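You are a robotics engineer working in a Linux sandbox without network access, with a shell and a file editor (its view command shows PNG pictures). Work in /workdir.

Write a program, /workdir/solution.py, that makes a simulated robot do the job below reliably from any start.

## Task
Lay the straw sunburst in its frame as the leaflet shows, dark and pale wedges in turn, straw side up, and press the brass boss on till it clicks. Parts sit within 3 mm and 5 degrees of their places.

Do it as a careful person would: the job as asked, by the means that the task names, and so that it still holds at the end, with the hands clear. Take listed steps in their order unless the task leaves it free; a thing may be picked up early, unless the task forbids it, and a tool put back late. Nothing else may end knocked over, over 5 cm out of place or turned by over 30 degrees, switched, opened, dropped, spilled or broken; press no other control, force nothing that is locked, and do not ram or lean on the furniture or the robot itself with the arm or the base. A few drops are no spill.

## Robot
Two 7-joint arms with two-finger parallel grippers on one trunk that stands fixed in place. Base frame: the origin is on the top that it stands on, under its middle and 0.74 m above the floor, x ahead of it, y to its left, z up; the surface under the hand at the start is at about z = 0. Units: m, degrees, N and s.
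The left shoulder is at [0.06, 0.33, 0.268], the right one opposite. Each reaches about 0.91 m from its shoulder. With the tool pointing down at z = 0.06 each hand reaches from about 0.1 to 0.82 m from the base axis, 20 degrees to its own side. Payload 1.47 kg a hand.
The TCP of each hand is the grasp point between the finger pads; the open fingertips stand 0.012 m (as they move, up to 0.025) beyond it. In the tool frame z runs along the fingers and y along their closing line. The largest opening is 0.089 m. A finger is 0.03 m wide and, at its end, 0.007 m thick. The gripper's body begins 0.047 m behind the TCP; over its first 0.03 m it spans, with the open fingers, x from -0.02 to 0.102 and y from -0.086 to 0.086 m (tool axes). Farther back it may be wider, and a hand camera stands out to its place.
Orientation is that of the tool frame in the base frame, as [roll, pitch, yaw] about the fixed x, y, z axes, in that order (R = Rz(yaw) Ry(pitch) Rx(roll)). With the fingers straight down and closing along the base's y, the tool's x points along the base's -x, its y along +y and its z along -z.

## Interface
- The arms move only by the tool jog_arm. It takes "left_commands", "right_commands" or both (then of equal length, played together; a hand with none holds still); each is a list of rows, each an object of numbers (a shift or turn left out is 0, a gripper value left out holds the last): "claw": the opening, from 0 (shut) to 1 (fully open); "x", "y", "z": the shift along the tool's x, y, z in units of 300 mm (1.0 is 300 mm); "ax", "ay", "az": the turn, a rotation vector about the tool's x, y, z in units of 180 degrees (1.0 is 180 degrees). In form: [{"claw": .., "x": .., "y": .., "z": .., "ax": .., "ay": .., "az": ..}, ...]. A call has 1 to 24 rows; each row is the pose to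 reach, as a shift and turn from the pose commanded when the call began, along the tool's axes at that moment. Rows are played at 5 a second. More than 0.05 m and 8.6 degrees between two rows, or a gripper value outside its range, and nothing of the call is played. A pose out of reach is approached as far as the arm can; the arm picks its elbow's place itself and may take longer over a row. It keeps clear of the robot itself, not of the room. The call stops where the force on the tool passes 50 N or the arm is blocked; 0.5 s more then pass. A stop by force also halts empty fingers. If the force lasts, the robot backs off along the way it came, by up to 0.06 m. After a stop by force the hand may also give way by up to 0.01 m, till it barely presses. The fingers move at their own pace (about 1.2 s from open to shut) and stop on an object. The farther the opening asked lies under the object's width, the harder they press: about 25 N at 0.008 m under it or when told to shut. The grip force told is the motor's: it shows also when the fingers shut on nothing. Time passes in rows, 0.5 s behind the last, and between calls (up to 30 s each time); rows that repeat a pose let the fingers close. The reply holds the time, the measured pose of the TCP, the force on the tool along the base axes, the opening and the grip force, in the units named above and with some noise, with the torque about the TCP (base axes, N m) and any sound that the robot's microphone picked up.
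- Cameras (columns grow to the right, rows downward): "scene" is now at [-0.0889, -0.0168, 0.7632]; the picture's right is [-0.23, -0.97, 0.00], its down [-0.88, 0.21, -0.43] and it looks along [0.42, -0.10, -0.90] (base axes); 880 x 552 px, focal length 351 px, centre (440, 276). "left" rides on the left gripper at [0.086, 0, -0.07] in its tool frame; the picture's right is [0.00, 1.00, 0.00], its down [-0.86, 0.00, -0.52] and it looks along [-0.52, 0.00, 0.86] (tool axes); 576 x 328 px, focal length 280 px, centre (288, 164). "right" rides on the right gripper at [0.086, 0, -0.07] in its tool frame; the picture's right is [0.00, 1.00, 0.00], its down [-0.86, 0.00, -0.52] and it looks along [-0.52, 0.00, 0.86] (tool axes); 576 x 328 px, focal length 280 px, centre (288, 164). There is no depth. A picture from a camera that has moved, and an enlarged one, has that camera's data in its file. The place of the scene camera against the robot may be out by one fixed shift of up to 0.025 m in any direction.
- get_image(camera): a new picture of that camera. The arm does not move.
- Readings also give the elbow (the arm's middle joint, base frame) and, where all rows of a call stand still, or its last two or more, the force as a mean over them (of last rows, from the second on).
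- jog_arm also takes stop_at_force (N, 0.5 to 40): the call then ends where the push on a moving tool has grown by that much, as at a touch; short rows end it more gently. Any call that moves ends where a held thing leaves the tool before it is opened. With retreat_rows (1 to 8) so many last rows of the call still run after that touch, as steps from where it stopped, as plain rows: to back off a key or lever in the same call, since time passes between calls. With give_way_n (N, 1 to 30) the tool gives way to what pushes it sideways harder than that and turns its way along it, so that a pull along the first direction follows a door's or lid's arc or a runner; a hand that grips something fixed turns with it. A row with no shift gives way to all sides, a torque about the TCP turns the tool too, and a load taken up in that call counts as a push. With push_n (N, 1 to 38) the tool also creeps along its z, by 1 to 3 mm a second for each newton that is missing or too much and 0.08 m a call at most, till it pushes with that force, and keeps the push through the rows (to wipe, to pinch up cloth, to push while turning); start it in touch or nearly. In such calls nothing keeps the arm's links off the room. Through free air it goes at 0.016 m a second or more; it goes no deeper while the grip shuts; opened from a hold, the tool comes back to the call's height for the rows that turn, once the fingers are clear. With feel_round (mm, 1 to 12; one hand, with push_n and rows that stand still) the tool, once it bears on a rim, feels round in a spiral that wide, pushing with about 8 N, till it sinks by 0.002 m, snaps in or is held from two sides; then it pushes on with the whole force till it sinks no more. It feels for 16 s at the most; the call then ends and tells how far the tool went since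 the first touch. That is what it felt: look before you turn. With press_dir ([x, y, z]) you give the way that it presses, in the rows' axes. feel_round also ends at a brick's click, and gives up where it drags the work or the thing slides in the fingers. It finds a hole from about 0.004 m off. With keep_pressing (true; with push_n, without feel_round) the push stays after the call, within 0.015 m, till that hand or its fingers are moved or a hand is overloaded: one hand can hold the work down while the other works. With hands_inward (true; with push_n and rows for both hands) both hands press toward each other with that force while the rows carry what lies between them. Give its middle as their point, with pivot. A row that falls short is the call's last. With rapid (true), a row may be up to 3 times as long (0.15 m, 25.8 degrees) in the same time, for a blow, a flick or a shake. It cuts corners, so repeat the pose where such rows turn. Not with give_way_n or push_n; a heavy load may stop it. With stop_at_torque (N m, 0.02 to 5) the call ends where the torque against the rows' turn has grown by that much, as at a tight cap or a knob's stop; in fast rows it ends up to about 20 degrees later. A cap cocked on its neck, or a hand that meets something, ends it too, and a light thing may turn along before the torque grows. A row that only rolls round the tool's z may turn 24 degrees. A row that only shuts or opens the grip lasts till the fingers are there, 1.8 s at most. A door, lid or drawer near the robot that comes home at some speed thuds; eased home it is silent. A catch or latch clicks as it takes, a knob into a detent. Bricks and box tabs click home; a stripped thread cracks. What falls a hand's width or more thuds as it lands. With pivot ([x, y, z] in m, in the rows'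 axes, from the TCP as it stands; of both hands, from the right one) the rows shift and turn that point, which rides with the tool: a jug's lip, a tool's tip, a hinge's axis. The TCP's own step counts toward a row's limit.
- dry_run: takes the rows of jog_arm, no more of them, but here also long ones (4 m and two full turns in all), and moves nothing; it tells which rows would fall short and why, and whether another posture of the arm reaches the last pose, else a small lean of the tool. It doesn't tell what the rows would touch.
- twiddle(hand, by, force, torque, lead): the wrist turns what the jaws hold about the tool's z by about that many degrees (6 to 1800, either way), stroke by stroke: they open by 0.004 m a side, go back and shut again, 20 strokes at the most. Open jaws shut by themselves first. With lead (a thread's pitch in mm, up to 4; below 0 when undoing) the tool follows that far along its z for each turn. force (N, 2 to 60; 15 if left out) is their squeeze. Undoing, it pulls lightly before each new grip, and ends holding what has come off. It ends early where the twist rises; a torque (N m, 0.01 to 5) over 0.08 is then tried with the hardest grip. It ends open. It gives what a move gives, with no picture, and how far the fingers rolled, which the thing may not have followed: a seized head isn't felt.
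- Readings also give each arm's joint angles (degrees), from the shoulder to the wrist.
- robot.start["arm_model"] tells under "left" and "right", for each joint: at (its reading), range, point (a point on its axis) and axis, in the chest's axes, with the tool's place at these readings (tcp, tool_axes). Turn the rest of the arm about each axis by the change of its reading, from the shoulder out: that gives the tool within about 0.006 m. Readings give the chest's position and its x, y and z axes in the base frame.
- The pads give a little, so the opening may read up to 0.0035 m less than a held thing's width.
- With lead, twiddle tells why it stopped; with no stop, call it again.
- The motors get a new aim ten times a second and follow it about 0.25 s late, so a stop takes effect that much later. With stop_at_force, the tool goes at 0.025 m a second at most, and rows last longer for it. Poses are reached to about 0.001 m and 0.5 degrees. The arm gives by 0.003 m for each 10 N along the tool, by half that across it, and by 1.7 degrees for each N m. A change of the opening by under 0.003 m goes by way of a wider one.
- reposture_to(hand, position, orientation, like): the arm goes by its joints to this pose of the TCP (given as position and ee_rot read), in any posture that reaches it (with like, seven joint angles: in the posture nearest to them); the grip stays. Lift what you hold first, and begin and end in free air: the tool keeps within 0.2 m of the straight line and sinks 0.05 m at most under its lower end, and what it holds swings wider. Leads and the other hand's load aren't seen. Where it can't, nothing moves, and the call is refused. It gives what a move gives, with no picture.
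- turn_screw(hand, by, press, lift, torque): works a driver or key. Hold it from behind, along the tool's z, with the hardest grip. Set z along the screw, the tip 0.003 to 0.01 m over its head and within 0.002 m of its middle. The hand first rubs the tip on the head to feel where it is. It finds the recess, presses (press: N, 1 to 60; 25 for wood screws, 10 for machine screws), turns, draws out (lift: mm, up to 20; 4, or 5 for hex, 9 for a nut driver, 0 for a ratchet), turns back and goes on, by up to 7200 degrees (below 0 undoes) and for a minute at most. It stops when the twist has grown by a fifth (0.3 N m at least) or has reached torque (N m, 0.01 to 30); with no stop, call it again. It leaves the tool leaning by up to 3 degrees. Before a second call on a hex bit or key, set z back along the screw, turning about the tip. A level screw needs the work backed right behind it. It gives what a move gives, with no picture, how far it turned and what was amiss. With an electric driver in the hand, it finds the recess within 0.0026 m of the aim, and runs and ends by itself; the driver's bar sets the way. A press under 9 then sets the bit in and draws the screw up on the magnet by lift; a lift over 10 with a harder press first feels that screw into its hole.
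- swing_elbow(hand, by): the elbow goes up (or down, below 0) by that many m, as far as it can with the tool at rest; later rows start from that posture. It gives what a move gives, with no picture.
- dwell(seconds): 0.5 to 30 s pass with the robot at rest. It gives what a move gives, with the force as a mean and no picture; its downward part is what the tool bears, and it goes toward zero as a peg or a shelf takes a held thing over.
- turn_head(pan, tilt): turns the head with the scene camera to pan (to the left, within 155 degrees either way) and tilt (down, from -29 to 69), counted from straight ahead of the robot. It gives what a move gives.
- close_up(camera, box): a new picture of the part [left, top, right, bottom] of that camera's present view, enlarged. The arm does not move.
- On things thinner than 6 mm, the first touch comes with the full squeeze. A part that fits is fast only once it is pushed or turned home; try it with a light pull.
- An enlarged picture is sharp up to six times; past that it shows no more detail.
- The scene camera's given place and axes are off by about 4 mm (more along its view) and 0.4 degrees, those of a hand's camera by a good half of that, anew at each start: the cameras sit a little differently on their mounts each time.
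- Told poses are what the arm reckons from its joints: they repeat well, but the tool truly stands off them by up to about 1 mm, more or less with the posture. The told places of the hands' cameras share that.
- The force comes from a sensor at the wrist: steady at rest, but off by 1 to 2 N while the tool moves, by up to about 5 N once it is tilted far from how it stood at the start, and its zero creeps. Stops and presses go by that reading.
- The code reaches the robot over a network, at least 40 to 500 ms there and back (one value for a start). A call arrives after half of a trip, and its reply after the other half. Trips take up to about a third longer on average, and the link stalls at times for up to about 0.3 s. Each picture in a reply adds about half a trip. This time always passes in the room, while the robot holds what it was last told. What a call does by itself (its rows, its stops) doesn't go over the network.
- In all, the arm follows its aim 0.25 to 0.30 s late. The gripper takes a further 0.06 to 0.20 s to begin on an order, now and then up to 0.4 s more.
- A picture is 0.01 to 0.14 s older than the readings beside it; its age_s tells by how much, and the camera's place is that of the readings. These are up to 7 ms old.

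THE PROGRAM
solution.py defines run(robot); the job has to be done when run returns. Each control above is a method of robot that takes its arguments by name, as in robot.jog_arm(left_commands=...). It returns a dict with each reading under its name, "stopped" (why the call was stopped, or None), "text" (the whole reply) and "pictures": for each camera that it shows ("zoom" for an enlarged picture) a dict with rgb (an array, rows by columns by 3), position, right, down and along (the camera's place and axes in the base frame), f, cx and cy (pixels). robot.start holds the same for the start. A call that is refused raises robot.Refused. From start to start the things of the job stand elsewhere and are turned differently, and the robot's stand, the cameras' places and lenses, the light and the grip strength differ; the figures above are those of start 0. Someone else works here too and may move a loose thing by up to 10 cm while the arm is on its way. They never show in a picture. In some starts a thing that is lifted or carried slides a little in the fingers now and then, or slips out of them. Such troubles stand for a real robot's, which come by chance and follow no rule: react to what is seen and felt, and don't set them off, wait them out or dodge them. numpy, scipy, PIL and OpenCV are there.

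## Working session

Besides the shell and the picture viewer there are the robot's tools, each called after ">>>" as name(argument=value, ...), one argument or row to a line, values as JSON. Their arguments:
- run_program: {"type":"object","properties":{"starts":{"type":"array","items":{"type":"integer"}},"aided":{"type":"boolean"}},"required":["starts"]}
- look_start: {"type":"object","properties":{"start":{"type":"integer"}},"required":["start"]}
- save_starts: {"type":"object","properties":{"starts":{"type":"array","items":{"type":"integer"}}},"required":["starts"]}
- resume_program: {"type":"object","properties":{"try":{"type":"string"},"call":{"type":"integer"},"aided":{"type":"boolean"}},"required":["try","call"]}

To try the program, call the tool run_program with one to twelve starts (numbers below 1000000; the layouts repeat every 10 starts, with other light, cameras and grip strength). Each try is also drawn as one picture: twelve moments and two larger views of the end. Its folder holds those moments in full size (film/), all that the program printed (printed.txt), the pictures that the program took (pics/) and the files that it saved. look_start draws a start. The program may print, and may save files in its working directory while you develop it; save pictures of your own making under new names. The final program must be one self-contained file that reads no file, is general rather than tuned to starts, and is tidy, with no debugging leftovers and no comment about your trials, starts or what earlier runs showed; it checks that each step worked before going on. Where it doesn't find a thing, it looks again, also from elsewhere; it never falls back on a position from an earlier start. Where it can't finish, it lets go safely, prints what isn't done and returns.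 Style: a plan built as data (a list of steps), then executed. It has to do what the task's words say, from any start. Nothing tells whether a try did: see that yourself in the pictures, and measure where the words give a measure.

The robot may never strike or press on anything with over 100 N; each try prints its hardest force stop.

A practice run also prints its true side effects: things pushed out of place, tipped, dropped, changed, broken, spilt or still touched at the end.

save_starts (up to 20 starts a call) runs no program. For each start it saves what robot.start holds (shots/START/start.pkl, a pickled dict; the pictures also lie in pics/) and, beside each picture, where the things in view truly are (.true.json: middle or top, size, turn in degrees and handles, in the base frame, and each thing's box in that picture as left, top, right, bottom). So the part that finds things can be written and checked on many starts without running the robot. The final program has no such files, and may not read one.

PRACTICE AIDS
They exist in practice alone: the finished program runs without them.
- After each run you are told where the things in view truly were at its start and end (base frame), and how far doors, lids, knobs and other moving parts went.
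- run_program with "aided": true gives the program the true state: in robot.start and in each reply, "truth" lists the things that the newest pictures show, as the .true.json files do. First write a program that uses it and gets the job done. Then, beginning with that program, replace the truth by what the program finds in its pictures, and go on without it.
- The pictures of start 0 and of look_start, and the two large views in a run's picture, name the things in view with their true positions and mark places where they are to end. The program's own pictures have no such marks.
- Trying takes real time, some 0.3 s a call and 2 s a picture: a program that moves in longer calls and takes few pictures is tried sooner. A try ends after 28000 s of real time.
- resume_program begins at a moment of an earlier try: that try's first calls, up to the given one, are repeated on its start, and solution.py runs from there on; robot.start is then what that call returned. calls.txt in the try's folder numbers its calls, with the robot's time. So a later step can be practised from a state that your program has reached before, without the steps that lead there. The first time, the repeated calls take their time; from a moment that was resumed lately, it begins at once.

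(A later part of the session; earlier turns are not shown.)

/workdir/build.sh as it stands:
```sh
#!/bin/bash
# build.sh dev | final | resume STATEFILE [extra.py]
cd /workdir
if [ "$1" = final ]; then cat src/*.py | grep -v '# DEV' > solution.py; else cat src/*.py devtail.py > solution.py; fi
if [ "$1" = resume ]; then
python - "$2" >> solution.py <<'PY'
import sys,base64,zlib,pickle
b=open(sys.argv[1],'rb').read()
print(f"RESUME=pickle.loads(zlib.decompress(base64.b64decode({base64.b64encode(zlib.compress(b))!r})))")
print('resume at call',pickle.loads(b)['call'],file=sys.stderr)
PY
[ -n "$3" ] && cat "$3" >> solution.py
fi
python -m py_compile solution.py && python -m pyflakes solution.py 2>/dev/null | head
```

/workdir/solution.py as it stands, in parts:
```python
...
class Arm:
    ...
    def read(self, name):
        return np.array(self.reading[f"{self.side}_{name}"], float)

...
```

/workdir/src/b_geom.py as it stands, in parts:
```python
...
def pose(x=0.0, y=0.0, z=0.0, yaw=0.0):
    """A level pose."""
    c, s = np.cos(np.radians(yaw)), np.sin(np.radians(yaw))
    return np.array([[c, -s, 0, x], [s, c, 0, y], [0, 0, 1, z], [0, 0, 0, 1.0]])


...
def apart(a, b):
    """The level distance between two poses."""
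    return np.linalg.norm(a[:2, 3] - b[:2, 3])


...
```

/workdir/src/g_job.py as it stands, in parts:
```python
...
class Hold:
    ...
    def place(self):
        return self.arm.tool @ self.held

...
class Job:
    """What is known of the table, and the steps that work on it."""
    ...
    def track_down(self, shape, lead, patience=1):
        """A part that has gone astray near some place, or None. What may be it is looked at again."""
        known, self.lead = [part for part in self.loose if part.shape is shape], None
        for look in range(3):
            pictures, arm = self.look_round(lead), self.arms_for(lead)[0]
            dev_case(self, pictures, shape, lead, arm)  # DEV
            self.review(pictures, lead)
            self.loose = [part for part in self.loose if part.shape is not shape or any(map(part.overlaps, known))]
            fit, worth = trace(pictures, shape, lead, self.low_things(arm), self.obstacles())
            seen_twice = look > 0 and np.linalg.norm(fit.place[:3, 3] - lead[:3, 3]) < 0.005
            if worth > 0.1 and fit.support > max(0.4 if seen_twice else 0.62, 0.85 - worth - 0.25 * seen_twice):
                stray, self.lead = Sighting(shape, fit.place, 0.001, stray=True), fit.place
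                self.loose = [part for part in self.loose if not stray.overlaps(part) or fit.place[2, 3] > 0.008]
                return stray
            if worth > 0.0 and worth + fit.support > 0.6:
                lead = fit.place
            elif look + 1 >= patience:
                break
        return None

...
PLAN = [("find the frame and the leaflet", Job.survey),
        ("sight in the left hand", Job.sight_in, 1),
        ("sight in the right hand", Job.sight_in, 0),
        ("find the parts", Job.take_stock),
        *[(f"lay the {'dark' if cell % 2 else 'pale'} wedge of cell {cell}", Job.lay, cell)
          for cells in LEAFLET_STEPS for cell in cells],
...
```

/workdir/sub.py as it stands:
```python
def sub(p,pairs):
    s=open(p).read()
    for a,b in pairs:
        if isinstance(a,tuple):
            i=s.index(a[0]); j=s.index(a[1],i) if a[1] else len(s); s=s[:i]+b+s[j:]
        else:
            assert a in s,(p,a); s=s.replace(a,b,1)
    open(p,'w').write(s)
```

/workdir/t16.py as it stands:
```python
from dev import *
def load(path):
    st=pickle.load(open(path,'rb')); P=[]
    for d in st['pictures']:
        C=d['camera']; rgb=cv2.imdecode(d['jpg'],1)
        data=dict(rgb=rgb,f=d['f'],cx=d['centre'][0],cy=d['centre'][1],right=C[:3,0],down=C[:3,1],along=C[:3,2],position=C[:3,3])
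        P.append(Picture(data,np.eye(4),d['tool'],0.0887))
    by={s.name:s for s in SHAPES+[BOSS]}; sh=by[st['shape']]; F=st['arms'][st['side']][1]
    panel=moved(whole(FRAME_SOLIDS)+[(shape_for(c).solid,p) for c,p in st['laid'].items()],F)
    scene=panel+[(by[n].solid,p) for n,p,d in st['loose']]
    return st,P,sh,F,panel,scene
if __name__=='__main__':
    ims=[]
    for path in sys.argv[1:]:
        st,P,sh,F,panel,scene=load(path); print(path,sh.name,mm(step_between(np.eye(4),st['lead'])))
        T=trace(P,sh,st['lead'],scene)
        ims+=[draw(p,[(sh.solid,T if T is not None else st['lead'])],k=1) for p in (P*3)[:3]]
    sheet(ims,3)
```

>>> run_program(
  starts=[114,112,105,101],
  aided=true,
)

```text
start 114: the program ran to its end; ended at 335 s after 158 calls; force stops 0; side effects: none; picture: runs/027_start114/film.png
truly, at the start (base frame, m): thick pale wedge middle [0.237, -0.398, 0.009], turned 164.0 degrees; thin dark wedge middle [0.392, -0.392, 0.005], turned -178.0 degrees; thick pale wedge middle [0.505, -0.008, 0.009], turned -30.0 degrees; thick pale wedge middle [0.512, 0.185, 0.009], turned -176.0 degrees; thin dark wedge middle [0.572, 0.332, 0.005], turned 148.0 degrees; thick pale wedge middle [0.577, -0.347, 0.009], turned 175.0 degrees; thin dark wedge middle [0.406, -0.279, 0.005], turned 6.0 degrees; thick pale wedge middle [0.301, 0.322, 0.009], turned 4.0 degrees; thin dark wedge middle [0.105, 0.127, 0.005], turned 11.0 degrees; thick pale wedge middle [0.401, -0.525, 0.009], turned -12.0 degrees; thin dark wedge middle [0.379, 0.201, 0.005], turned -139.0 degrees; thick pale wedge middle [0.645, -0.483, 0.009], turned 9.0 degrees; thin dark wedge middle [0.209, -0.102, 0.005], turned -119.0 degrees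; thick pale wedge middle [0.412, 0.087, 0.009], turned 177.0 degrees; brass boss middle [0.524, -0.146, 0.009], turned 97.0 degrees; sunburst leaflet middle [0.686, -0.037, 0.133], turned -92.0 degrees
truly, at the end (base frame, m): thin dark wedge middle [0.203, 0.447, 0.005], turned 8.0 degrees; thick pale wedge middle [0.237, -0.398, 0.009], turned 164.0 degrees; thin dark wedge middle [0.392, -0.392, 0.005], turned -178.0 degrees; thick pale wedge middle [0.505, -0.008, 0.009], turned -30.0 degrees; thin dark wedge middle [0.15, -0.556, 0.005], turned -30.0 degrees; thick pale wedge middle [0.512, 0.185, 0.009], turned -176.0 degrees; thin dark wedge middle [0.572, 0.332, 0.005], turned 148.0 degrees; thick pale wedge middle [0.577, -0.347, 0.009], turned 175.0 degrees; thin dark wedge middle [0.406, -0.279, 0.005], turned 6.0 degrees; thick pale wedge middle [0.301, 0.322, 0.009], turned 4.0 degrees; thin dark wedge middle [0.105, 0.127, 0.005], turned 11.0 degrees; thick pale wedge middle [0.401, -0.525, 0.009], turned -12.0 degrees; thin dark wedge middle [0.379, 0.201, 0.005], turned -139.0 degrees; thick pale wedge middle [0.645, -0.483, 0.009], turned 9.0 degrees; thin dark wedge middle [0.209, -0.102, 0.005], turned -119.0 degrees; thick pale wedge middle [0.412, 0.087, 0.009], turned 177.0 degrees
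The boss: it isn't where it was.
The sunburst is laid and the boss has clicked home.

start 112: the program ran to its end; ended at 373 s after 166 calls; force stops 0; side effects: none; picture: runs/027_start112/film.png
truly, at the start (base frame, m): thin dark wedge middle [0.23, 0.275, 0.005], turned 107.0 degrees; thick pale wedge middle [0.331, -0.641, 0.009], turned 62.0 degrees; thin dark wedge middle [0.447, -0.58, 0.005], turned 93.0 degrees; thick pale wedge middle [0.484, 0.014, 0.009], turned -39.0 degrees; thin dark wedge middle [0.556, -0.577, 0.005], turned 105.0 degrees; thick pale wedge middle [0.196, -0.21, 0.009], turned -70.0 degrees; thin dark wedge middle [0.532, 0.232, 0.005], turned -166.0 degrees; thick pale wedge middle [0.352, -0.385, 0.009], turned -26.0 degrees; thin dark wedge middle [0.505, -0.379, 0.005], turned 52.0 degrees; thick pale wedge middle [0.586, 0.131, 0.009], turned 174.0 degrees; thin dark wedge middle [0.244, 0.114, 0.005], turned -103.0 degrees; thick pale wedge middle [0.289, -0.531, 0.009], turned -7.0 degrees; thin dark wedge middle [0.553, 0.336, 0.005], turned -150.0 degrees; thick pale wedge middle [0.467, -0.707, 0.009], turned 70.0 degrees; thin dark wedge middle [0.232, -0.393, 0.005], turned 62.0 degrees; thick pale wedge middle [0.37, 0.226, 0.009], turned -75.0 degrees
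truly, at the end (base frame, m): thin dark wedge middle [0.23, 0.275, 0.005], turned 107.0 degrees; thick pale wedge middle [0.331, -0.641, 0.009], turned 62.0 degrees; thin dark wedge middle [0.447, -0.58, 0.005], turned 93.0 degrees; thick pale wedge middle [0.484, 0.014, 0.009], turned -39.0 degrees; thin dark wedge middle [0.556, -0.577, 0.005], turned 105.0 degrees; thick pale wedge middle [0.196, -0.21, 0.009], turned -70.0 degrees; thin dark wedge middle [0.532, 0.232, 0.005], turned -166.0 degrees; thick pale wedge middle [0.352, -0.385, 0.009], turned -26.0 degrees; thin dark wedge middle [0.505, -0.379, 0.005], turned 52.0 degrees; thick pale wedge middle [0.586, 0.131, 0.009], turned 174.0 degrees; thin dark wedge middle [0.244, 0.114, 0.005], turned -103.0 degrees; thick pale wedge middle [0.289, -0.531, 0.009], turned -7.0 degrees; thin dark wedge middle [0.553, 0.336, 0.005], turned -150.0 degrees; thick pale wedge middle [0.467, -0.707, 0.009], turned 70.0 degrees; thin dark wedge middle [0.232, -0.393, 0.005], turned 62.0 degrees; thick pale wedge middle [0.37, 0.226, 0.009], turned -75.0 degrees
The boss: it isn't where it was.
The sunburst is laid and the boss has clicked home.

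start 105: the program ran to its end; ended at 299 s after 153 calls; force stops 0; side effects: none; picture: runs/027_start105/film.png
truly, at the start (base frame, m): thin dark wedge middle [0.329, 0.205, 0.005], turned 7.0 degrees; thick pale wedge middle [0.139, -0.168, 0.009], turned 114.0 degrees; thick pale wedge middle [0.468, 0.038, 0.009], turned -148.0 degrees; thin dark wedge middle [0.442, -0.573, 0.005], turned 159.0 degrees; thick pale wedge middle [0.193, -0.041, 0.009], turned -109.0 degrees; thin dark wedge middle [0.572, 0.298, 0.005], turned -154.0 degrees; thick pale wedge middle [0.503, -0.464, 0.009], turned 17.0 degrees; thin dark wedge middle [0.452, -0.373, 0.005], turned 2.0 degrees; thick pale wedge middle [0.461, 0.167, 0.009], turned -111.0 degrees; thin dark wedge middle [0.226, 0.058, 0.005], turned -177.0 degrees; thin dark wedge middle [0.396, 0.33, 0.005], turned -171.0 degrees; thick pale wedge middle [0.621, -0.557, 0.009], turned -32.0 degrees; thin dark wedge middle [0.24, -0.42, 0.005], turned 91.0 degrees; thick pale wedge middle [0.247, 0.31, 0.009], turned 47.0 degrees; brass boss middle [0.495, -0.112, 0.009], turned -144.0 degrees; sunburst leaflet middle [0.678, -0.114, 0.133], turned -86.0 degrees
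truly, at the end (base frame, m): thin dark wedge middle [0.329, 0.205, 0.005], turned 7.0 degrees; thick pale wedge middle [0.139, -0.168, 0.009], turned 114.0 degrees; thin dark wedge middle [0.216, -0.658, 0.005], turned 38.0 degrees; thick pale wedge middle [0.468, 0.038, 0.009], turned -148.0 degrees; thin dark wedge middle [0.442, -0.573, 0.005], turned 159.0 degrees; thick pale wedge middle [0.193, -0.041, 0.009], turned -109.0 degrees; thin dark wedge middle [0.572, 0.298, 0.005], turned -154.0 degrees; thick pale wedge middle [0.503, -0.464, 0.009], turned 17.0 degrees; thin dark wedge middle [0.452, -0.373, 0.005], turned 2.0 degrees; thick pale wedge middle [0.461, 0.167, 0.009], turned -111.0 degrees; thin dark wedge middle [0.226, 0.058, 0.005], turned -177.0 degrees; thick pale wedge middle [0.207, -0.524, 0.009], turned 170.0 degrees; thin dark wedge middle [0.396, 0.33, 0.005], turned -171.0 degrees; thick pale wedge middle [0.621, -0.557, 0.009], turned -32.0 degrees; thin dark wedge middle [0.24, -0.42, 0.005], turned 91.0 degrees; thick pale wedge middle [0.247, 0.31, 0.009], turned 47.0 degrees
The boss: it isn't where it was.
The sunburst is laid and the boss has clicked home.

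start 101: the program ran to its end; ended at 500 s after 261 calls; force stops 0; side effects: none; picture: runs/027_start101/film.png
truly, at the start (base frame, m): thin dark wedge middle [0.406, 0.158, 0.005], turned 82.0 degrees; thick pale wedge middle [0.533, -0.636, 0.009], turned 38.0 degrees; thin dark wedge middle [0.493, -0.49, 0.005], turned -1.0 degrees; thick pale wedge middle [0.461, -0.024, 0.009], turned -55.0 degrees; thick pale wedge middle [0.352, 0.03, 0.009], turned 31.0 degrees; thin dark wedge middle [0.448, 0.274, 0.005], turned -5.0 degrees; thick pale wedge middle [0.41, -0.413, 0.009], turned 0.0 degrees; thin dark wedge middle [0.103, -0.198, 0.005], turned -149.0 degrees; thick pale wedge middle [0.533, 0.179, 0.009], turned 164.0 degrees; thin dark wedge middle [0.129, -0.055, 0.005], turned -133.0 degrees; thick pale wedge middle [0.219, -0.347, 0.009], turned -170.0 degrees; thin dark wedge middle [0.385, 0.393, 0.005], turned 104.0 degrees; thick pale wedge middle [0.374, -0.612, 0.009], turned 0.0 degrees; thin dark wedge middle [0.391, -0.336, 0.005], turned 34.0 degrees; thick pale wedge middle [0.198, 0.33, 0.009], turned -120.0 degrees; brass boss middle [0.462, -0.24, 0.009], turned 160.0 degrees
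truly, at the end (base frame, m): thin dark wedge middle [0.406, 0.158, 0.005], turned 82.0 degrees; thick pale wedge middle [0.533, -0.636, 0.009], turned 38.0 degrees; thin dark wedge middle [0.493, -0.49, 0.005], turned -1.0 degrees; thick pale wedge middle [0.461, -0.024, 0.009], turned -55.0 degrees; thin dark wedge middle [0.248, -0.535, 0.005], turned -153.0 degrees; thick pale wedge middle [0.352, 0.03, 0.009], turned 31.0 degrees; thin dark wedge middle [0.448, 0.274, 0.005], turned -5.0 degrees; thick pale wedge middle [0.41, -0.413, 0.009], turned 0.0 degrees; thin dark wedge middle [0.103, -0.198, 0.005], turned -149.0 degrees; thick pale wedge middle [0.533, 0.179, 0.009], turned 164.0 degrees; thin dark wedge middle [0.129, -0.055, 0.005], turned -133.0 degrees; thick pale wedge middle [0.219, -0.347, 0.009], turned -170.0 degrees; thin dark wedge middle [0.385, 0.393, 0.005], turned 104.0 degrees; thick pale wedge middle [0.374, -0.612, 0.009], turned 0.0 degrees; thin dark wedge middle [0.391, -0.336, 0.005], turned 34.0 degrees; thick pale wedge middle [0.198, 0.33, 0.009], turned -120.0 degrees
flip: the right arm stopped short (stopped in row 4 (right hand): the held thing left the tool; the commanded pose is now the measured one).
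flip: the right arm stopped short (stopped in row 3 (right hand): the held thing left the tool; the commanded pose is now the measured one).
The boss: a move was refused (row 1 steps farther than a row can; nothing moved).
The sunburst is laid and the boss has clicked home.
```

```bash
cd /workdir; grep -v "stock\|  dry\| no \|frame \|choices\|calibrated\|review" runs/027_start101/log.txt | cut -c1-220 | head -60; sed -n 212,235p src/e_arm.py
```

```text
[85s #37 w173] chosen lay 0.0 (135, 0) grip [  0.     0.   -24.51] open 12.0 twist -114.01
[90s #39 w179] fit 0.84 66 [-0.7  -0.08 -0.    0.    0.    1.9 ] []
[90s #40 w180] chosen lay 0.0 (135, 0) grip [  0.     0.   -24.51] open 12.0 twist -127.3
[97s #44 w192] gripped 53.79 53.6 [ 0.3   0.43  0.21  0.1   0.1  -0.1 ] [  18.6   12.4   -5.6  141.1    2.7   26.7 -129.3]
[99s #45 w198]   >> jog_arm stopped in row 4 (right hand): the held thing left the tool; the commanded pose is now the measured one
[99s #45 w198] TROUBLE the right arm stopped short (stopped in row 4 (right hand): the held thing left the tool; the commanded pose is now the measured one)
[100s #46 w199] fallen [ 461.64 -240.01   42.3     0.06    0.22    4.9 ] [ 461.78 -239.97   21.4 ]
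[110s #56 w220] case 1 brass boss
[110s #56 w225] traced [2.1  2.12 2.11 2.1 ] [ 1.82  1.82  1.83  1.8  -2.7 ] [0.91 0.91 0.9  0.9  0.09] 205 lie 0 tilt 0.0 [ 462.25 -240.84   -0.  ] -100.73
[110s #57 w232] chosen lay 0.0 (225, 0) grip [  0.     0.   -24.51] open 12.0 twist -111.79
[129s #65 w257] gripped 53.79 53.6 [-0.63 -0.25  0.51  0.1  -0.5  -0.03] [  11.5   12.3    0.9  141.3   -1.6   26.3 -110.5]
[132s #68 w267] turn over 0 0.0 [339.96  50.19 161.01 -68.84  68.96  69.44] [340.  80. 160.  90.   0.   0.]
[137s #69 w283]   >> jog_arm heard: thud
[138s #70 w286]   >> jog_arm stopped in row 3 (right hand): the held thing left the tool; the commanded pose is now the measured one
[138s #70 w286] TROUBLE the right arm stopped short (stopped in row 3 (right hand): the held thing left the tool; the commanded pose is now the measured one)
[139s #71 w288] fallen [ 452.66 -177.19  159.3    82.9   -34.63   29.6 ] [ 457.7  -208.83  100.6 ]
[166s #84 w338] case 2 brass boss
[166s #84 w343] traced [2.14 2.13 2.14 2.14] [  1.92   1.86   1.9    1.89 -11.86] [0.9  0.91 0.9  0.9  0.05] 200 lie 0 tilt 0.0 [ 472.31 -165.73   -0.  ] -62.18
[166s #85 w350] chosen lay 0.0 (195, 0) grip [  0.     0.   -24.51] open 12.0 twist -111.12
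[183s #92 w371] gripped 53.79 53.6 [0.18 0.15 0.31 0.2  0.1  0.12] [  19.9   16.8    1.8  134.2   -1.    29.2 -110.3]
[186s #95 w381] turn over 0 0.0 [340.08  49.1  159.89 -69.28  69.04  69.52] [340.  80. 160.  90.   0.   0.]
[194s #97 w404] LOW ELBOW right [0.274, -0.5209, 0.1881] [128.9, -101.3, -116.3, 131.7, -136.8, -12.6, -160.0]
[206s #103 w441] taken 53.8 53.6 [ 1.3 -0.6  1.8] [ 128.9 -101.3 -116.3  131.7 -136.8  -12.6 -160. ] [ 23.5  10.  -22.3 156.   92.4  92.8 -75.3]
[212s #106 w456] LOW ELBOW right [0.207, -0.55, 0.1319] [112.6, -115.8, -101.1, 144.0, -175.7, 25.5, -98.1]
[212s #106 w456]   >> jog_arm right hand out of reach, approached as far as the arm can: row 11 (row 11: joint 2, 5 at its end (1 is at the shoulder); short by 0.002 m and 4.0 degrees)
[220s #110 w484] aside [ 300.    120.     17.     -2.06 -179.99    0.  ]
[229s #113 w508] put down 0.27
[233s #116 w518] FLIPPED
[233s #116 w518] ===== boss
[253s #129 w555] case 3 brass boss
[253s #129 w560] traced [2.85 2.85 2.85 2.82] [2.72 2.74 2.71 2.74 2.75] [0.41 0.39 0.39 0.39 0.39] 87 lie 1 tilt 0.0 [300.52 120.87  17.  ] 178.96
[267s #138 w570] case 4 brass boss
[267s #138 w575] traced [2.94 2.91 2.93 2.94] [2.82 2.82 2.82 2.82 2.81] [0.69 0.67 0.67 0.67 0.69] 134 lie 1 tilt 0.0 [300.47 120.67  17.  ] 74.06
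[267s #138 w575] part brass boss [300.47 120.67  17.   143.69 108.41  -0.  ] 1.0
[267s #139 w577] chosen turn over 0.0 (0, 0) grip [ 0.   -0.    6.67] open 12.0 twist -12.16
[281s #145 w583] gripped 54.0 53.6 [ 0.34  0.35 -0.53  0.2  -0.   -0.24] [ 44.1  27.5  18.  118.7 -13.8  35.8  -2.8]
[284s #148 w586] turn over 1 0.0 [340.02  49.43 160.34 -69.13 -69.38 -69.13] [340.  80. 160.  90.   0.   0.]
[293s #150 w595]   >> jog_arm right hand out of reach, approached as far as the arm can: row 15 (row 15: joint 7 at its end (1 is at the shoulder); short by 0.0 m and 5.0 degrees)
[293s #151 w595] TROUBLE a move was refused (row 1 steps farther than a row can; nothing moved)
[295s #154 w597] aside [ 240.    100.     17.   -179.97   -3.19    0.  ]
[306s #158 w609] put down 2.57
[335s #175 w631] case 5 brass boss
[335s #175 w636] traced [3.02 2.99 2.99 3.02] [2.92 2.89 2.9  2.92 2.89] [0.59 0.6  0.59 0.59 0.59] 132 lie 1 tilt 0.0 [240.27  99.69  17.  ] 26.78
[349s #184 w647] case 6 brass boss
[349s #184 w652] traced [3.   3.01 3.02 3.01] [2.89 2.91 2.88 2.9  2.89] [0.3  0.29 0.29 0.3  0.3 ] 66 lie 1 tilt 0.0 [240.2   99.88  17.  ] -139.22
[362s #193 w664] case 7 brass boss
[362s #193 w669] traced [2.92 2.92 2.92 2.92] [2.82 2.83 2.83 2.83 2.82] [0.58 0.56 0.57 0.58 0.56] 128 lie 1 tilt 0.0 [240.21  99.98  17.  ] -33.87
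[362s #193 w669] part brass boss [240.21  99.98  17.   172.19 -52.43   0.  ] 1.0
[362s #194 w671] chosen turn over 0.0 (15, 0) grip [0.   0.   6.71] open 12.0 twist 86.11
[379s #200 w680] gripped 53.79 53.6 [-0.36 -0.11 -0.69  0.4   0.    0.33] [ 51.9  20.4  14.9 129.7 -10.1  30.6  93.8]
[382s #203 w684] turn over 1 0.0 [340.05  48.9  159.8  -68.99 -69.47 -68.99] [340.  80. 160.  90.   0.   0.]
[403s #211 w707] taken 53.82 53.6 [1.3 0.6 2.1] [ 24.9  46.8   0.5 136.4 -65.3 -90.9  -2.9] [ 22.9  10.9 -22.  156.   92.5  93.5 -76. ]
[420s #217 w726] aside [300.   120.     0.     0.     0.   178.48]
[430s #220 w736] put down 0.95
[435s #224 w739] part brass boss [300.24 120.69   0.     0.     0.   178.37] 3.0
[444s #228 w745] chosen lay 0.0 (0, 0) grip [  0.     0.   -24.47] open 12.0 twist -116.44
[450s #231 w750] fit 0.63 50 [-2.19 -0.37  0.   -0.   -0.   -0.34] []
[450s #232 w751] chosen lay 0.0 (0, 0) grip [  0.     0.   -24.47] open 12.0 twist 62.4
[456s #235 w755] fit 1.0 80 [ 0.77  0.24 -0.    0.   -0.   -1.91] []
[456s #236 w755] chosen lay 0.0 (0, 0) grip [  0.     0.   -24.47] open 12.0 twist 71.96
    def set_opening(self, opening):
        self.play([self.tool] * 2, opening)

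    def rest(self, parked=False):
        """Take up a plain posture high over the table: facing ahead, or parked out to the side."""
        target, posture = self.base @ self.REST, [0.0, -27.0, 0.0, 131.0, 0.0, 76.0, 0.0]
        if parked:
            target = self.base @ pose(yaw=-self.sign * self.PARK_BEARING) @ self.PARKED
            posture = [-self.PARK_BEARING, -8.0, 0.0, 97.0, 0.0, 90.0, 0.0]
        angles = Rotation.from_matrix(target[:3, :3]).as_euler("xyz", degrees=True)
        try:
            self.reading = self.robot.reposture_to(hand=self.side, position=target[:3, 3].tolist(),
                                                   orientation=angles.tolist(), like=posture)
        except self.robot.Refused as refusal:
            raise Trouble(f"the {self.side} arm can't take up a plain posture ({refusal})") from refusal
        self.parked = parked

    @property
    def askew(self):
        """Whether the elbow has drifted far to one side."""
        return np.abs(self.read("joint angles")[[2, 4]]).max() > 45.0
```

```bash
cd /workdir && cat > x4.py <<'E'

RESUME['call']=173
_load=dev_load
def dev_load(job,st):
    _load(job,st); job.loose=[p for p in job.loose if apart(p.place,pose(.3425,.2057))>0.02]; job.lead=pose(.335,-.113,.068)
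PLAN[9:]=[("clear the hands", Job.clear_hands)]
E
./build.sh resume runs/025_start105/state_07.pkl x4.py; sed -n 168,175p runs/025_start105/calls.txt | cut -c1-150
```

```text
168 293.1 s jog_arm
169 294.6 s jog_arm
170 297.9 s jog_arm
171 299.5 s jog_arm
172 301.4 s jog_arm
173 303.7 s jog_arm
174 308.0 s jog_arm
175 310.6 s reposture_toresume at call 157
```

>>> resume_program(
  try="025_start105",
  call=173,
  aided=true,
)

```text
start 105: the program ran to its end; ended at 636 s after 320 calls; force stops 2, the hardest at 52 N; side effects: none; picture: runs/028_start105/film.png
truly, at the start (base frame, m): thin dark wedge middle [0.329, 0.205, 0.005], turned 7.0 degrees; thick pale wedge middle [0.139, -0.168, 0.009], turned 114.0 degrees; thick pale wedge middle [0.468, 0.038, 0.009], turned -148.0 degrees; thin dark wedge middle [0.442, -0.573, 0.005], turned 159.0 degrees; thick pale wedge middle [0.193, -0.041, 0.009], turned -109.0 degrees; thin dark wedge middle [0.572, 0.298, 0.005], turned -154.0 degrees; thick pale wedge middle [0.503, -0.464, 0.009], turned 17.0 degrees; thin dark wedge middle [0.452, -0.373, 0.005], turned 2.0 degrees; thick pale wedge middle [0.461, 0.167, 0.009], turned -111.0 degrees; thin dark wedge middle [0.226, 0.058, 0.005], turned -177.0 degrees; thin dark wedge middle [0.396, 0.33, 0.005], turned -171.0 degrees; thick pale wedge middle [0.621, -0.557, 0.009], turned -32.0 degrees; thin dark wedge middle [0.24, -0.42, 0.005], turned 91.0 degrees; thick pale wedge middle [0.247, 0.31, 0.009], turned 47.0 degrees; brass boss middle [0.495, -0.112, 0.009], turned -144.0 degrees; sunburst leaflet middle [0.678, -0.114, 0.133], turned -86.0 degrees
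truly, at the end (base frame, m): thin dark wedge middle [0.27, 0.039, 0.005], turned 177.0 degrees; thick pale wedge middle [0.139, -0.168, 0.009], turned 114.0 degrees; thin dark wedge middle [0.216, -0.658, 0.005], turned 38.0 degrees; thick pale wedge middle [0.468, 0.038, 0.009], turned -148.0 degrees; thin dark wedge middle [0.293, -0.154, 0.014], turned 151.0 degrees; thick pale wedge middle [0.193, -0.041, 0.009], turned -109.0 degrees; thin dark wedge middle [0.407, -0.154, 0.014], turned 30.0 degrees; thick pale wedge middle [0.503, -0.464, 0.009], turned 17.0 degrees; thin dark wedge middle [0.314, -0.269, 0.014], turned -113.0 degrees; thick pale wedge middle [0.461, 0.167, 0.009], turned -111.0 degrees; thin dark wedge middle [0.385, -0.269, 0.014], turned -67.0 degrees; thick pale wedge middle [0.207, -0.524, 0.009], turned 170.0 degrees; thin dark wedge middle [0.407, -0.226, 0.014], turned -30.0 degrees; thick pale wedge middle [0.621, -0.557, 0.009], turned -32.0 degrees; thin dark wedge middle [0.24, -0.42, 0.005], turned 91.0 degrees; thick pale wedge middle [0.247, 0.31, 0.009], turned 47.0 degrees
The wedge for cell 11: the fingers met something on the way down.
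The wedge for cell 11: it has slid too far in the fingers.
The wedge for cell 11: there is no room to put it down.
The sunburst is laid and the boss has clicked home.
```

```bash
cd /workdir; grep -v "stock\|  dry\| no \|frame \|calibrated\|review\|stops so far" runs/028_start105/log.txt | cut -c1-220 | head -70
```

```text
[305s #174 w216] ===== 11
[323s #203 w239] case 1 dark wedge 3
[323s #203 w244] traced [0.45 0.44 0.43 0.42] [ 0.34  0.32  0.34  0.34 -8.69] [0.39 0.41 0.4  0.4  0.07] 161 lie 2 tilt 0.64 [ 329.12 -201.88   25.45] -67.44
[338s #212 w256] case 2 dark wedge 3
[338s #212 w258] traced [2.62 2.62 2.62 2.59] [ 2.62  2.61  2.61  2.56 -2.58] [0.03 0.02 0.02 0.08 0.16] 2 lie 1 tilt 19.41 [ 380.74 -280.76   31.81] -69.95
[352s #221 w270] case 3 dark wedge 3
[352s #221 w276] traced [ 0.45  0.46 -0.1  -0.15] [ 0.3   0.3  -0.5  -0.19 -4.7 ] [0.51 0.52 0.19 0.11 0.17] 210 lie 2 tilt 0.82 [ 330.01 -201.06   26.59] -68.09
[352s #221 w276] part dark wedge 3 [ 462.   -371.71   -0.      0.     -0.      2.23] 1.01
[352s #221 w276] choices right lay 12
[352s #222 w279] chosen lay 0.5 (0, 0) grip [-19.    -1.33 -29.1 ] open 8.0 twist -8.34
[362s #224 w282] fit 0.99 139 [ 0.4   0.49  0.    0.   -0.    0.27] [np.float64(0.5712056737588653)]
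[362s #224 w282] choices right lay 12
[362s #225 w283] chosen lay 0.26 (0, 0) grip [-15.    -1.27 -29.  ] open 8.0 twist -7.83
[370s #230 w289] TROUBLE the fingers met something on the way down
[381s #240 w300] case 4 dark wedge 3
[381s #240 w305] traced [1.83 1.83 1.82 1.83] [ 1.78  1.77  1.78  1.78 -5.32] [0.92 0.92 0.92 0.92 0.09] 365 lie 0 tilt 0.0 [ 411.14 -375.12   -0.  ] 1.11
[381s #240 w305] off seat 11 [155.78 214.43   9.  ]
[381s #240 w305] part dark wedge 3 [ 411.14 -375.12   -0.      0.     -0.      1.11] 1.0
[381s #240 w305] choices right lay 12
[381s #241 w309] chosen lay 0.5 (0, 0) grip [-19.    -1.33 -29.1 ] open 12.0 twist -8.66
[399s #248 w316] gripped 31.3 31.5 [-0.22  0.14 -0.9   0.    0.3  -0.39] [ 23.8  -0.1 -31.5 157.   -0.1  22.8  -9. ]
[404s #251 w323] held 0.64 123 [ 1.12  0.35 -0.05 -0.01  0.01 -0.03] tilt 0.09 op 31.5
[411s #256 w330] held 0.58 86 [-1.02 -0.44 -1.53 -0.05  8.41  0.26] tilt 8.42 op 31.2
[415s #260 w335] held 0.47 66 [-1.29 -0.02 -1.29 -0.09  4.96  0.6 ] tilt 5.39 op 31.2
[419s #264 w340] held 0.66 91 [-1.02 -0.07 -0.54 -0.03  5.88  0.46] tilt 6.26 op 31.2
[424s #268 w345] down 10.68 -0.3 [  5.89   0.25 -12.42  -0.07   0.23  -0.22] [  7.5  -5.   16.6 156.3 -17.   44.5 151.4]
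[425s #270 w348] held 0.51 66 [-1.26  0.26 -1.58  0.35  4.04 -0.91] tilt 3.71 op 31.2
[425s #270 w348] TROUBLE it has slid too far in the fingers
[429s #273 w352] aside [ 360.   -440.      0.     -0.     -0.   -135.21]
[436s #276 w357] put down 3.72
[455s #301 w379] case 5 dark wedge 3
[455s #301 w383] traced [1.69 1.7  1.69 1.69] [ 1.49  1.49  1.48  1.48 -8.98] [0.87 0.87 0.86 0.88 0.01] 174 lie 0 tilt 27.39 [ 321.27 -211.43   18.98] -25.6
[455s #301 w383] off seat 11 [119.19  96.18  22.13]
[455s #301 w383] part dark wedge 3 [ 321.27 -211.43   18.98   26.31   -8.35  -24.55] 1.0
[455s #301 w383] choices right lay 0
[455s #301 w383] choices left lay 0
[455s #301 w384] choices right shift 20
[455s #302 w387] chosen shift 6.05 (0, 16) grip [-24.16  -1.34 -29.79] open 5.0 twist 45.1
[474s #310 w396] gripped 26.92 27.6 [ 0.56  0.06  0.37 -0.29  0.11  0.08] [ 43.4 -18.8 -34.4 172.3  46.1  27.  -10.8]
[494s #394 w458] put down 9.52
[509s #406 w471] case 6 dark wedge 3
[509s #406 w476] traced [1.74 1.74 1.74 1.71] [1.57 1.57 1.57 1.57 1.57] [0.88 0.88 0.89 0.88 0.89] 389 lie 0 tilt 26.17 [ 321.36 -212.06   19.41] -29.56
[509s #406 w476] off seat 11 [116.49  95.32  21.47]
[509s #406 w476] part dark wedge 3 [ 321.36 -212.06   19.41   25.26   -7.86  -28.77] 1.0
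[509s #406 w476] choices right lay 0
[509s #406 w476] choices left lay 6
[526s #423 w497] choices right shift 20
[534s #427 w502] chosen shift 5.26 (0, 8) grip [-19.57  -1.21 -28.33] open 8.0 twist 52.39
[542s #432 w508] gripped 29.86 30.3 [ 0.26  0.6  -0.36 -0.3  -0.27  0.11] [ -0.4 -19.9  21.7 173.5  74.8  30.1 -19.8]
[544s #434 w510] aside [260.    40.     0.     0.     0.   176.63]
[555s #438 w520] put down -1.64
[560s #442 w524] part dark wedge 3 [ 354.25 -445.75    0.     -0.     -0.   -134.5 ] 2.27
[560s #442 w524] choices right lay 20
[568s #446 w529] chosen lay 0.5 (0, 0) grip [-11.    -1.29 -28.88] open 12.0 twist 114.75
[573s #448 w533] fit 1.0 136 [ 1.26  0.03  0.   -0.   -0.   -0.31] [np.float64(0.565)]
[573s #448 w533] choices right lay 20
[573s #449 w533] chosen lay 0.5 (0, 0) grip [-11.    -1.29 -28.88] open 12.0 twist 116.08
[580s #453 w538] gripped 34.41 34.8 [-0.26  0.05  0.38  0.1   0.2   0.09] [-32.4  -1.2  13.9 158.6   0.2  22.5 116.1]
[583s #456 w542] held 0.97 185 [ 0.25  0.01 -0.02 -0.02  0.03 -0.12] tilt 0.29 op 34.8
[588s #461 w548] held 0.83 160 [-0.13 -0.18 -0.04 -0.01 -0.02  0.06] tilt 0.29 op 34.8
[595s #465 w554] down 0.07 -0.3 [ 0.42  0.17 -3.07  0.28  0.07  0.04] [ -9.3 -16.2  27.5 170.2  17.3  25.2 114.7]
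[599s #469 w558] seated 11 0.92 113 [-0.09  0.36  0.   -0.    0.    0.16]
[599s #469 w558] off seat 11 [0.15 0.51 0.  ]
[599s #469 w558] ===== 7
[599s #469 w558] part dark wedge 7 [ 438.13 -572.57    0.      0.      0.    159.45] 1.3
[599s #469 w558] choices right lay 12
[599s #470 w558] chosen lay 1.5 (180, 0) grip [-15.    -1.9  -29.26] open 12.0 twist -11.97
[603s #472 w562] fit 0.95 121 [-0.32 -0.11  0.    0.    0.   -0.62] [np.float64(0.6353125)]
[603s #472 w562] choices right lay 10
[603s #473 w562] chosen lay 1.5 (180, 0) grip [-15.    -1.9  -29.26] open 12.0 twist -11.73
```

View /workdir/runs/028_start105/film.png

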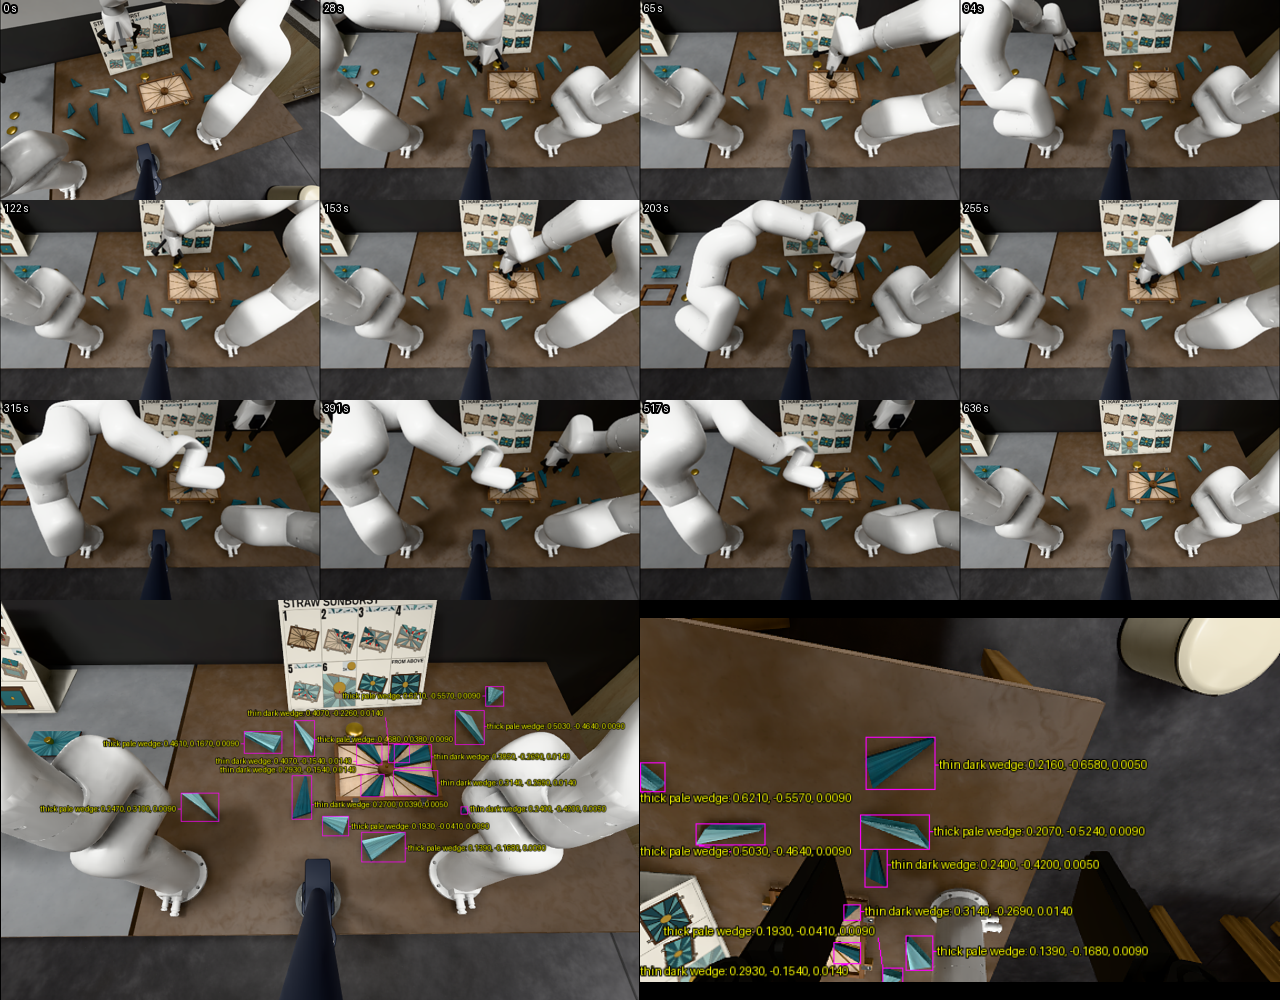

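```bash
cd /workdir && grep "passed its limit\|TROUBLE" runs/028_start105/log.txt | cut -c1-250; grep -n "stops so far" runs/028_start105/log.txt | awk '!s[$9]++' | cut -c1-120; sed -n 300,400p runs/028_start105/calls.txt | awk '{print $4}' | uniq -c | head -20; cat > tmp/e.py <<'E'
from sub import sub
sub('src/g_job.py',[
('''        known, self.lead = [part for part in self.loose if part.shape is shape], None
''','''        known, hunches, self.lead = [part for part in self.loose if part.shape is shape], [], None
'''),
('''seen_twice = look > 0 and np.linalg.norm(fit.place[:3, 3] - lead[:3, 3]) < 0.005''',
 '''seen_twice = any(np.linalg.norm(fit.place[:3, 3] - hunch) < 0.005 for hunch in hunches)'''),
('''                lead = fit.place
            elif look + 1 >= patience:
''','''                lead = fit.place
                hunches.append(lead[:3, 3])
            elif look + 1 >= patience and not hunches:
'''),
])
E
PYTHONPATH=. python tmp/e.py; grep -n "def track_down" -A28 src/g_job.py
```

```text
[370s #230 w289] TROUBLE the fingers met something on the way down
[425s #270 w348] TROUBLE it has slid too far in the fingers
[475s #351 w424] TROUBLE there is no room to put it down
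28:[336s #210 w254]   >> jog_arm stops so far: 1, the hardest at 52 N
29:[338s #212 w256]   >> jog_arm stops so far: 2, the hardest at 52 N
      1 jog_arm
      1 get_image
      1 dry_run
      9 jog_arm
     40 dry_run
      2 jog_arm
     40 dry_run
      4 jog_arm
      1 dry_run
      1 jog_arm
      1 get_image
248:    def track_down(self, shape, lead, patience=1):
249-        """A part that has gone astray near some place, or None. What may be it is looked at again."""
250-        known, hunches, self.lead = [part for part in self.loose if part.shape is shape], [], None
251-        for look in range(3):
252-            pictures, arm = self.look_round(lead), self.arms_for(lead)[0]
253-            dev_case(self, pictures, shape, lead, arm)  # DEV
254-            self.review(pictures, lead)
255-            self.loose = [part for part in self.loose if part.shape is not shape or any(map(part.overlaps, known))]
256-            fit, worth = trace(pictures, shape, lead, self.low_things(arm), self.obstacles())
257-            seen_twice = any(np.linalg.norm(fit.place[:3, 3] - hunch) < 0.005 for hunch in hunches)
258-            if worth > 0.1 and fit.support > max(0.4 if seen_twice else 0.62, 0.85 - worth - 0.25 * seen_twice):
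259-                stray, self.lead = Sighting(shape, fit.place, 0.001, stray=True), fit.place
260-                self.loose = [part for part in self.loose if not stray.overlaps(part) or fit.place[2, 3] > 0.008]
261-                return stray
262-            if worth > 0.0 and worth + fit.support > 0.6:
263-                lead = fit.place
264-                hunches.append(lead[:3, 3])
265-            elif look + 1 >= patience and not hunches:
266-                break
267-        return None
268-
269-    def find(self, shape):
270-        """A part of some shape: the stray, if there is one, or else a loose one, searched for if need be."""
271-        lead = self.lost.pop(shape, None) if self.lead is None else self.lead
272-        if lead is not None:
273-            if part := self.track_down(shape, lead, patience=2):
274-                return part
275-            if self.over_frame(lead[:3, 3], 0.02):
276-                self.lost[shape] = lead
```

```bash
cd /workdir && sed -n 22,31p runs/028_start105/log.txt | cut -c1-260; sed -n '/#310 /,/#394 /p' runs/028_start105/log.txt | grep -v "stops so far" | cut -c1-200 | awk '{k=$4$5$6$7$8$9$10$11$12} !s[k]++' | head
```

```text
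[323s #203 w240] stock 13 found 3(474,-372,0,2;2.8) 0(190,-55,0,-111;3.6) 1(251,-405,0,-153;5.7)
[323s #203 w240] stock 13 found 7(255,-415,0,162;4.3) 1(456,-371,0,0;1.7) 3(498,-476,0,-146;3.1) boss(494,-112,0,4;3.7)
[323s #203 w240] review pale wedge 0 [192.4  -46.84] 0.61 67 True
[323s #203 w241] review pale wedge 4 [ 135.25 -154.25] 0.87 95 True
[323s #203 w241] review pale wedge 6 [463.18  33.71] 1.0 24 True
[323s #203 w244] traced [0.45 0.44 0.43 0.42] [ 0.34  0.32  0.34  0.34 -8.69] [0.39 0.41 0.4  0.4  0.07] 161 lie 2 tilt 0.64 [ 329.12 -201.88   25.45] -67.44
[336s #210 w254]   >> jog_arm stops so far: 1, the hardest at 52 N
[338s #212 w256]   >> jog_arm stops so far: 2, the hardest at 52 N
[338s #212 w256] case 2 dark wedge 3
[338s #212 w256] stock 12 found 
[474s #310 w396] gripped 26.92 27.6 [ 0.56  0.06  0.37 -0.29  0.11  0.08] [ 43.4 -18.8 -34.4 172.3  46.1  27.  -10.8]
[475s #312 w399]   dry: right hand would fall short: row 2, 3, 4 (row 2: the arm would meet the other arm; short by 0.057 m and 46.0 degrees; no clear pos
[475s #315 w402]   dry: right hand would fall short: row 2, 3 (row 2: the arm would meet the other arm; short by 0.131 m and 75.0 degrees; no clear postur
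[475s #316 w402]   dry: right hand would fall short: row 1, 2, 3 (row 1: the arm would meet the other arm; short by 0.011 m and 6.0 degrees; no clear post
[475s #318 w404]   dry: right hand would fall short: row 1, 2 (row 1: the arm would meet the other arm; short by 0.148 m and 18.0 degrees; no clear postur
[475s #351 w424] TROUBLE there is no room to put it down
```

```bash
cd /workdir && export OMP_NUM_THREADS=1 && ./build.sh final && awk 'length>120{print FILENAME": "FNR}' solution.py; grep -n -i "dev\b\|dev(\|dev_\|DROP\|truth\|open(\|\.name" solution.py; python - <<'E'
import ast,re
s=open('/workdir/solution.py').read(); t=ast.parse(s)
names=set()
for n in ast.walk(t):
    if isinstance(n,(ast.FunctionDef,ast.ClassDef)): names.add(n.name)
    elif isinstance(n,ast.Name) and isinstance(n.ctx,ast.Store): names.add(n.id)
    elif isinstance(n,ast.Attribute) and isinstance(n.ctx,ast.Store): names.add(n.attr)
    elif isinstance(n,ast.alias): names.add((n.asname or n.name).split('.')[0])
print('used once:',[x for x in names if len(re.findall(r'\b'+x+r'\b',s))<2])
E
wc -l solution.py; sed -n 1,22p solution.py; (timeout 560 python t28.py 0 > tmp/q0.txt 2>&1 & timeout 560 python t28.py 1 > tmp/q1.txt 2>&1; wait); cat tmp/q0.txt tmp/q1.txt | sort | awk '{print $3}' | sort | uniq -c; cat tmp/q0.txt tmp/q1.txt | sort | grep -v " stray \|024_s105" | cut -c1-120
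```

```text
used once: ['__post_init__']
2096 solution.py
"""Lay the straw sunburst in its frame and press the brass boss on.

The job is a list of steps (PLAN, at the end of this file) in the leaflet's order. Each part is
found in the pictures, measured again in the fingers against its cell, set down by touch and
checked afterwards. Lengths are in metres and angles in degrees unless a name says otherwise.
"""
import re
from collections import Counter
from contextlib import suppress
from dataclasses import dataclass, replace
from functools import cache
from itertools import cycle, product, takewhile

import cv2
import numpy as np
from scipy.ndimage import map_coordinates
from scipy.optimize import least_squares
from scipy.spatial import ConvexHull
from scipy.spatial.transform import Rotation


# ---------------------------------------------------------------------------------------------
     12 AGAIN
     19 none
    181 stray
024_s112_04 7 AGAIN lost [] ['w1.70 s0.60']
025_s101_03 3 none lost [] ['w0.03 s0.00']
025_s101_04 3 none lost [] ['w-0.00 s0.05']
025_s105_02 3 AGAIN lost [('4', 2.2)] 0:0.59/133 ['w0.23 s0.49']
025_s105_03 3 AGAIN lost [] 0:0.60/184 ['w0.26 s0.44']
025_s106_02 1 none lost [] ['w0.03 s0.00']
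025_s106_03 1 none lost [] ['w0.10 s0.00']
025_s112_01 1 AGAIN lost [('2', 2.1)] 2:0.40/225 1:0.36/165 ['w0.99 s0.30']
025_s112_02 1 none lost [] ['w-0.00 s0.00']
025_s114_09 1 none lost [] ['w0.47 s0.00']
025_s114_10 1 none lost [] ['w0.23 s0.28']
025_s114_17 2 none lost [] 0:0.30/50 ['w-0.01 s0.45']
025_s114_23 boss AGAIN lost [] ['w2.92 s0.42']
025_s114_26 boss AGAIN lost [] ['w2.93 s0.39']
025_s114_41 boss AGAIN lost [] ['w2.85 s0.52']
025_s114_47 boss AGAIN lost [] ['w2.86 s0.51']
025_s118_01 1 none lost [('0', 1.8), ('7', 3.4)] ['w0.00 s0.00']
025_s118_02 1 none lost [] ['w0.00 s0.00']
027_s101_03 boss AGAIN lost [] ['w2.75 s0.39']
027_s101_05 boss AGAIN lost [] ['w2.92 s0.59']
```

```bash
cd /workdir && cp solution.py tmp/final_029.py && rm -rf tmp/src_029 && cp -r src tmp/src_029 && md5sum solution.py
```

```text
8552e23ef17783eedaef8886f1373523  solution.py
```

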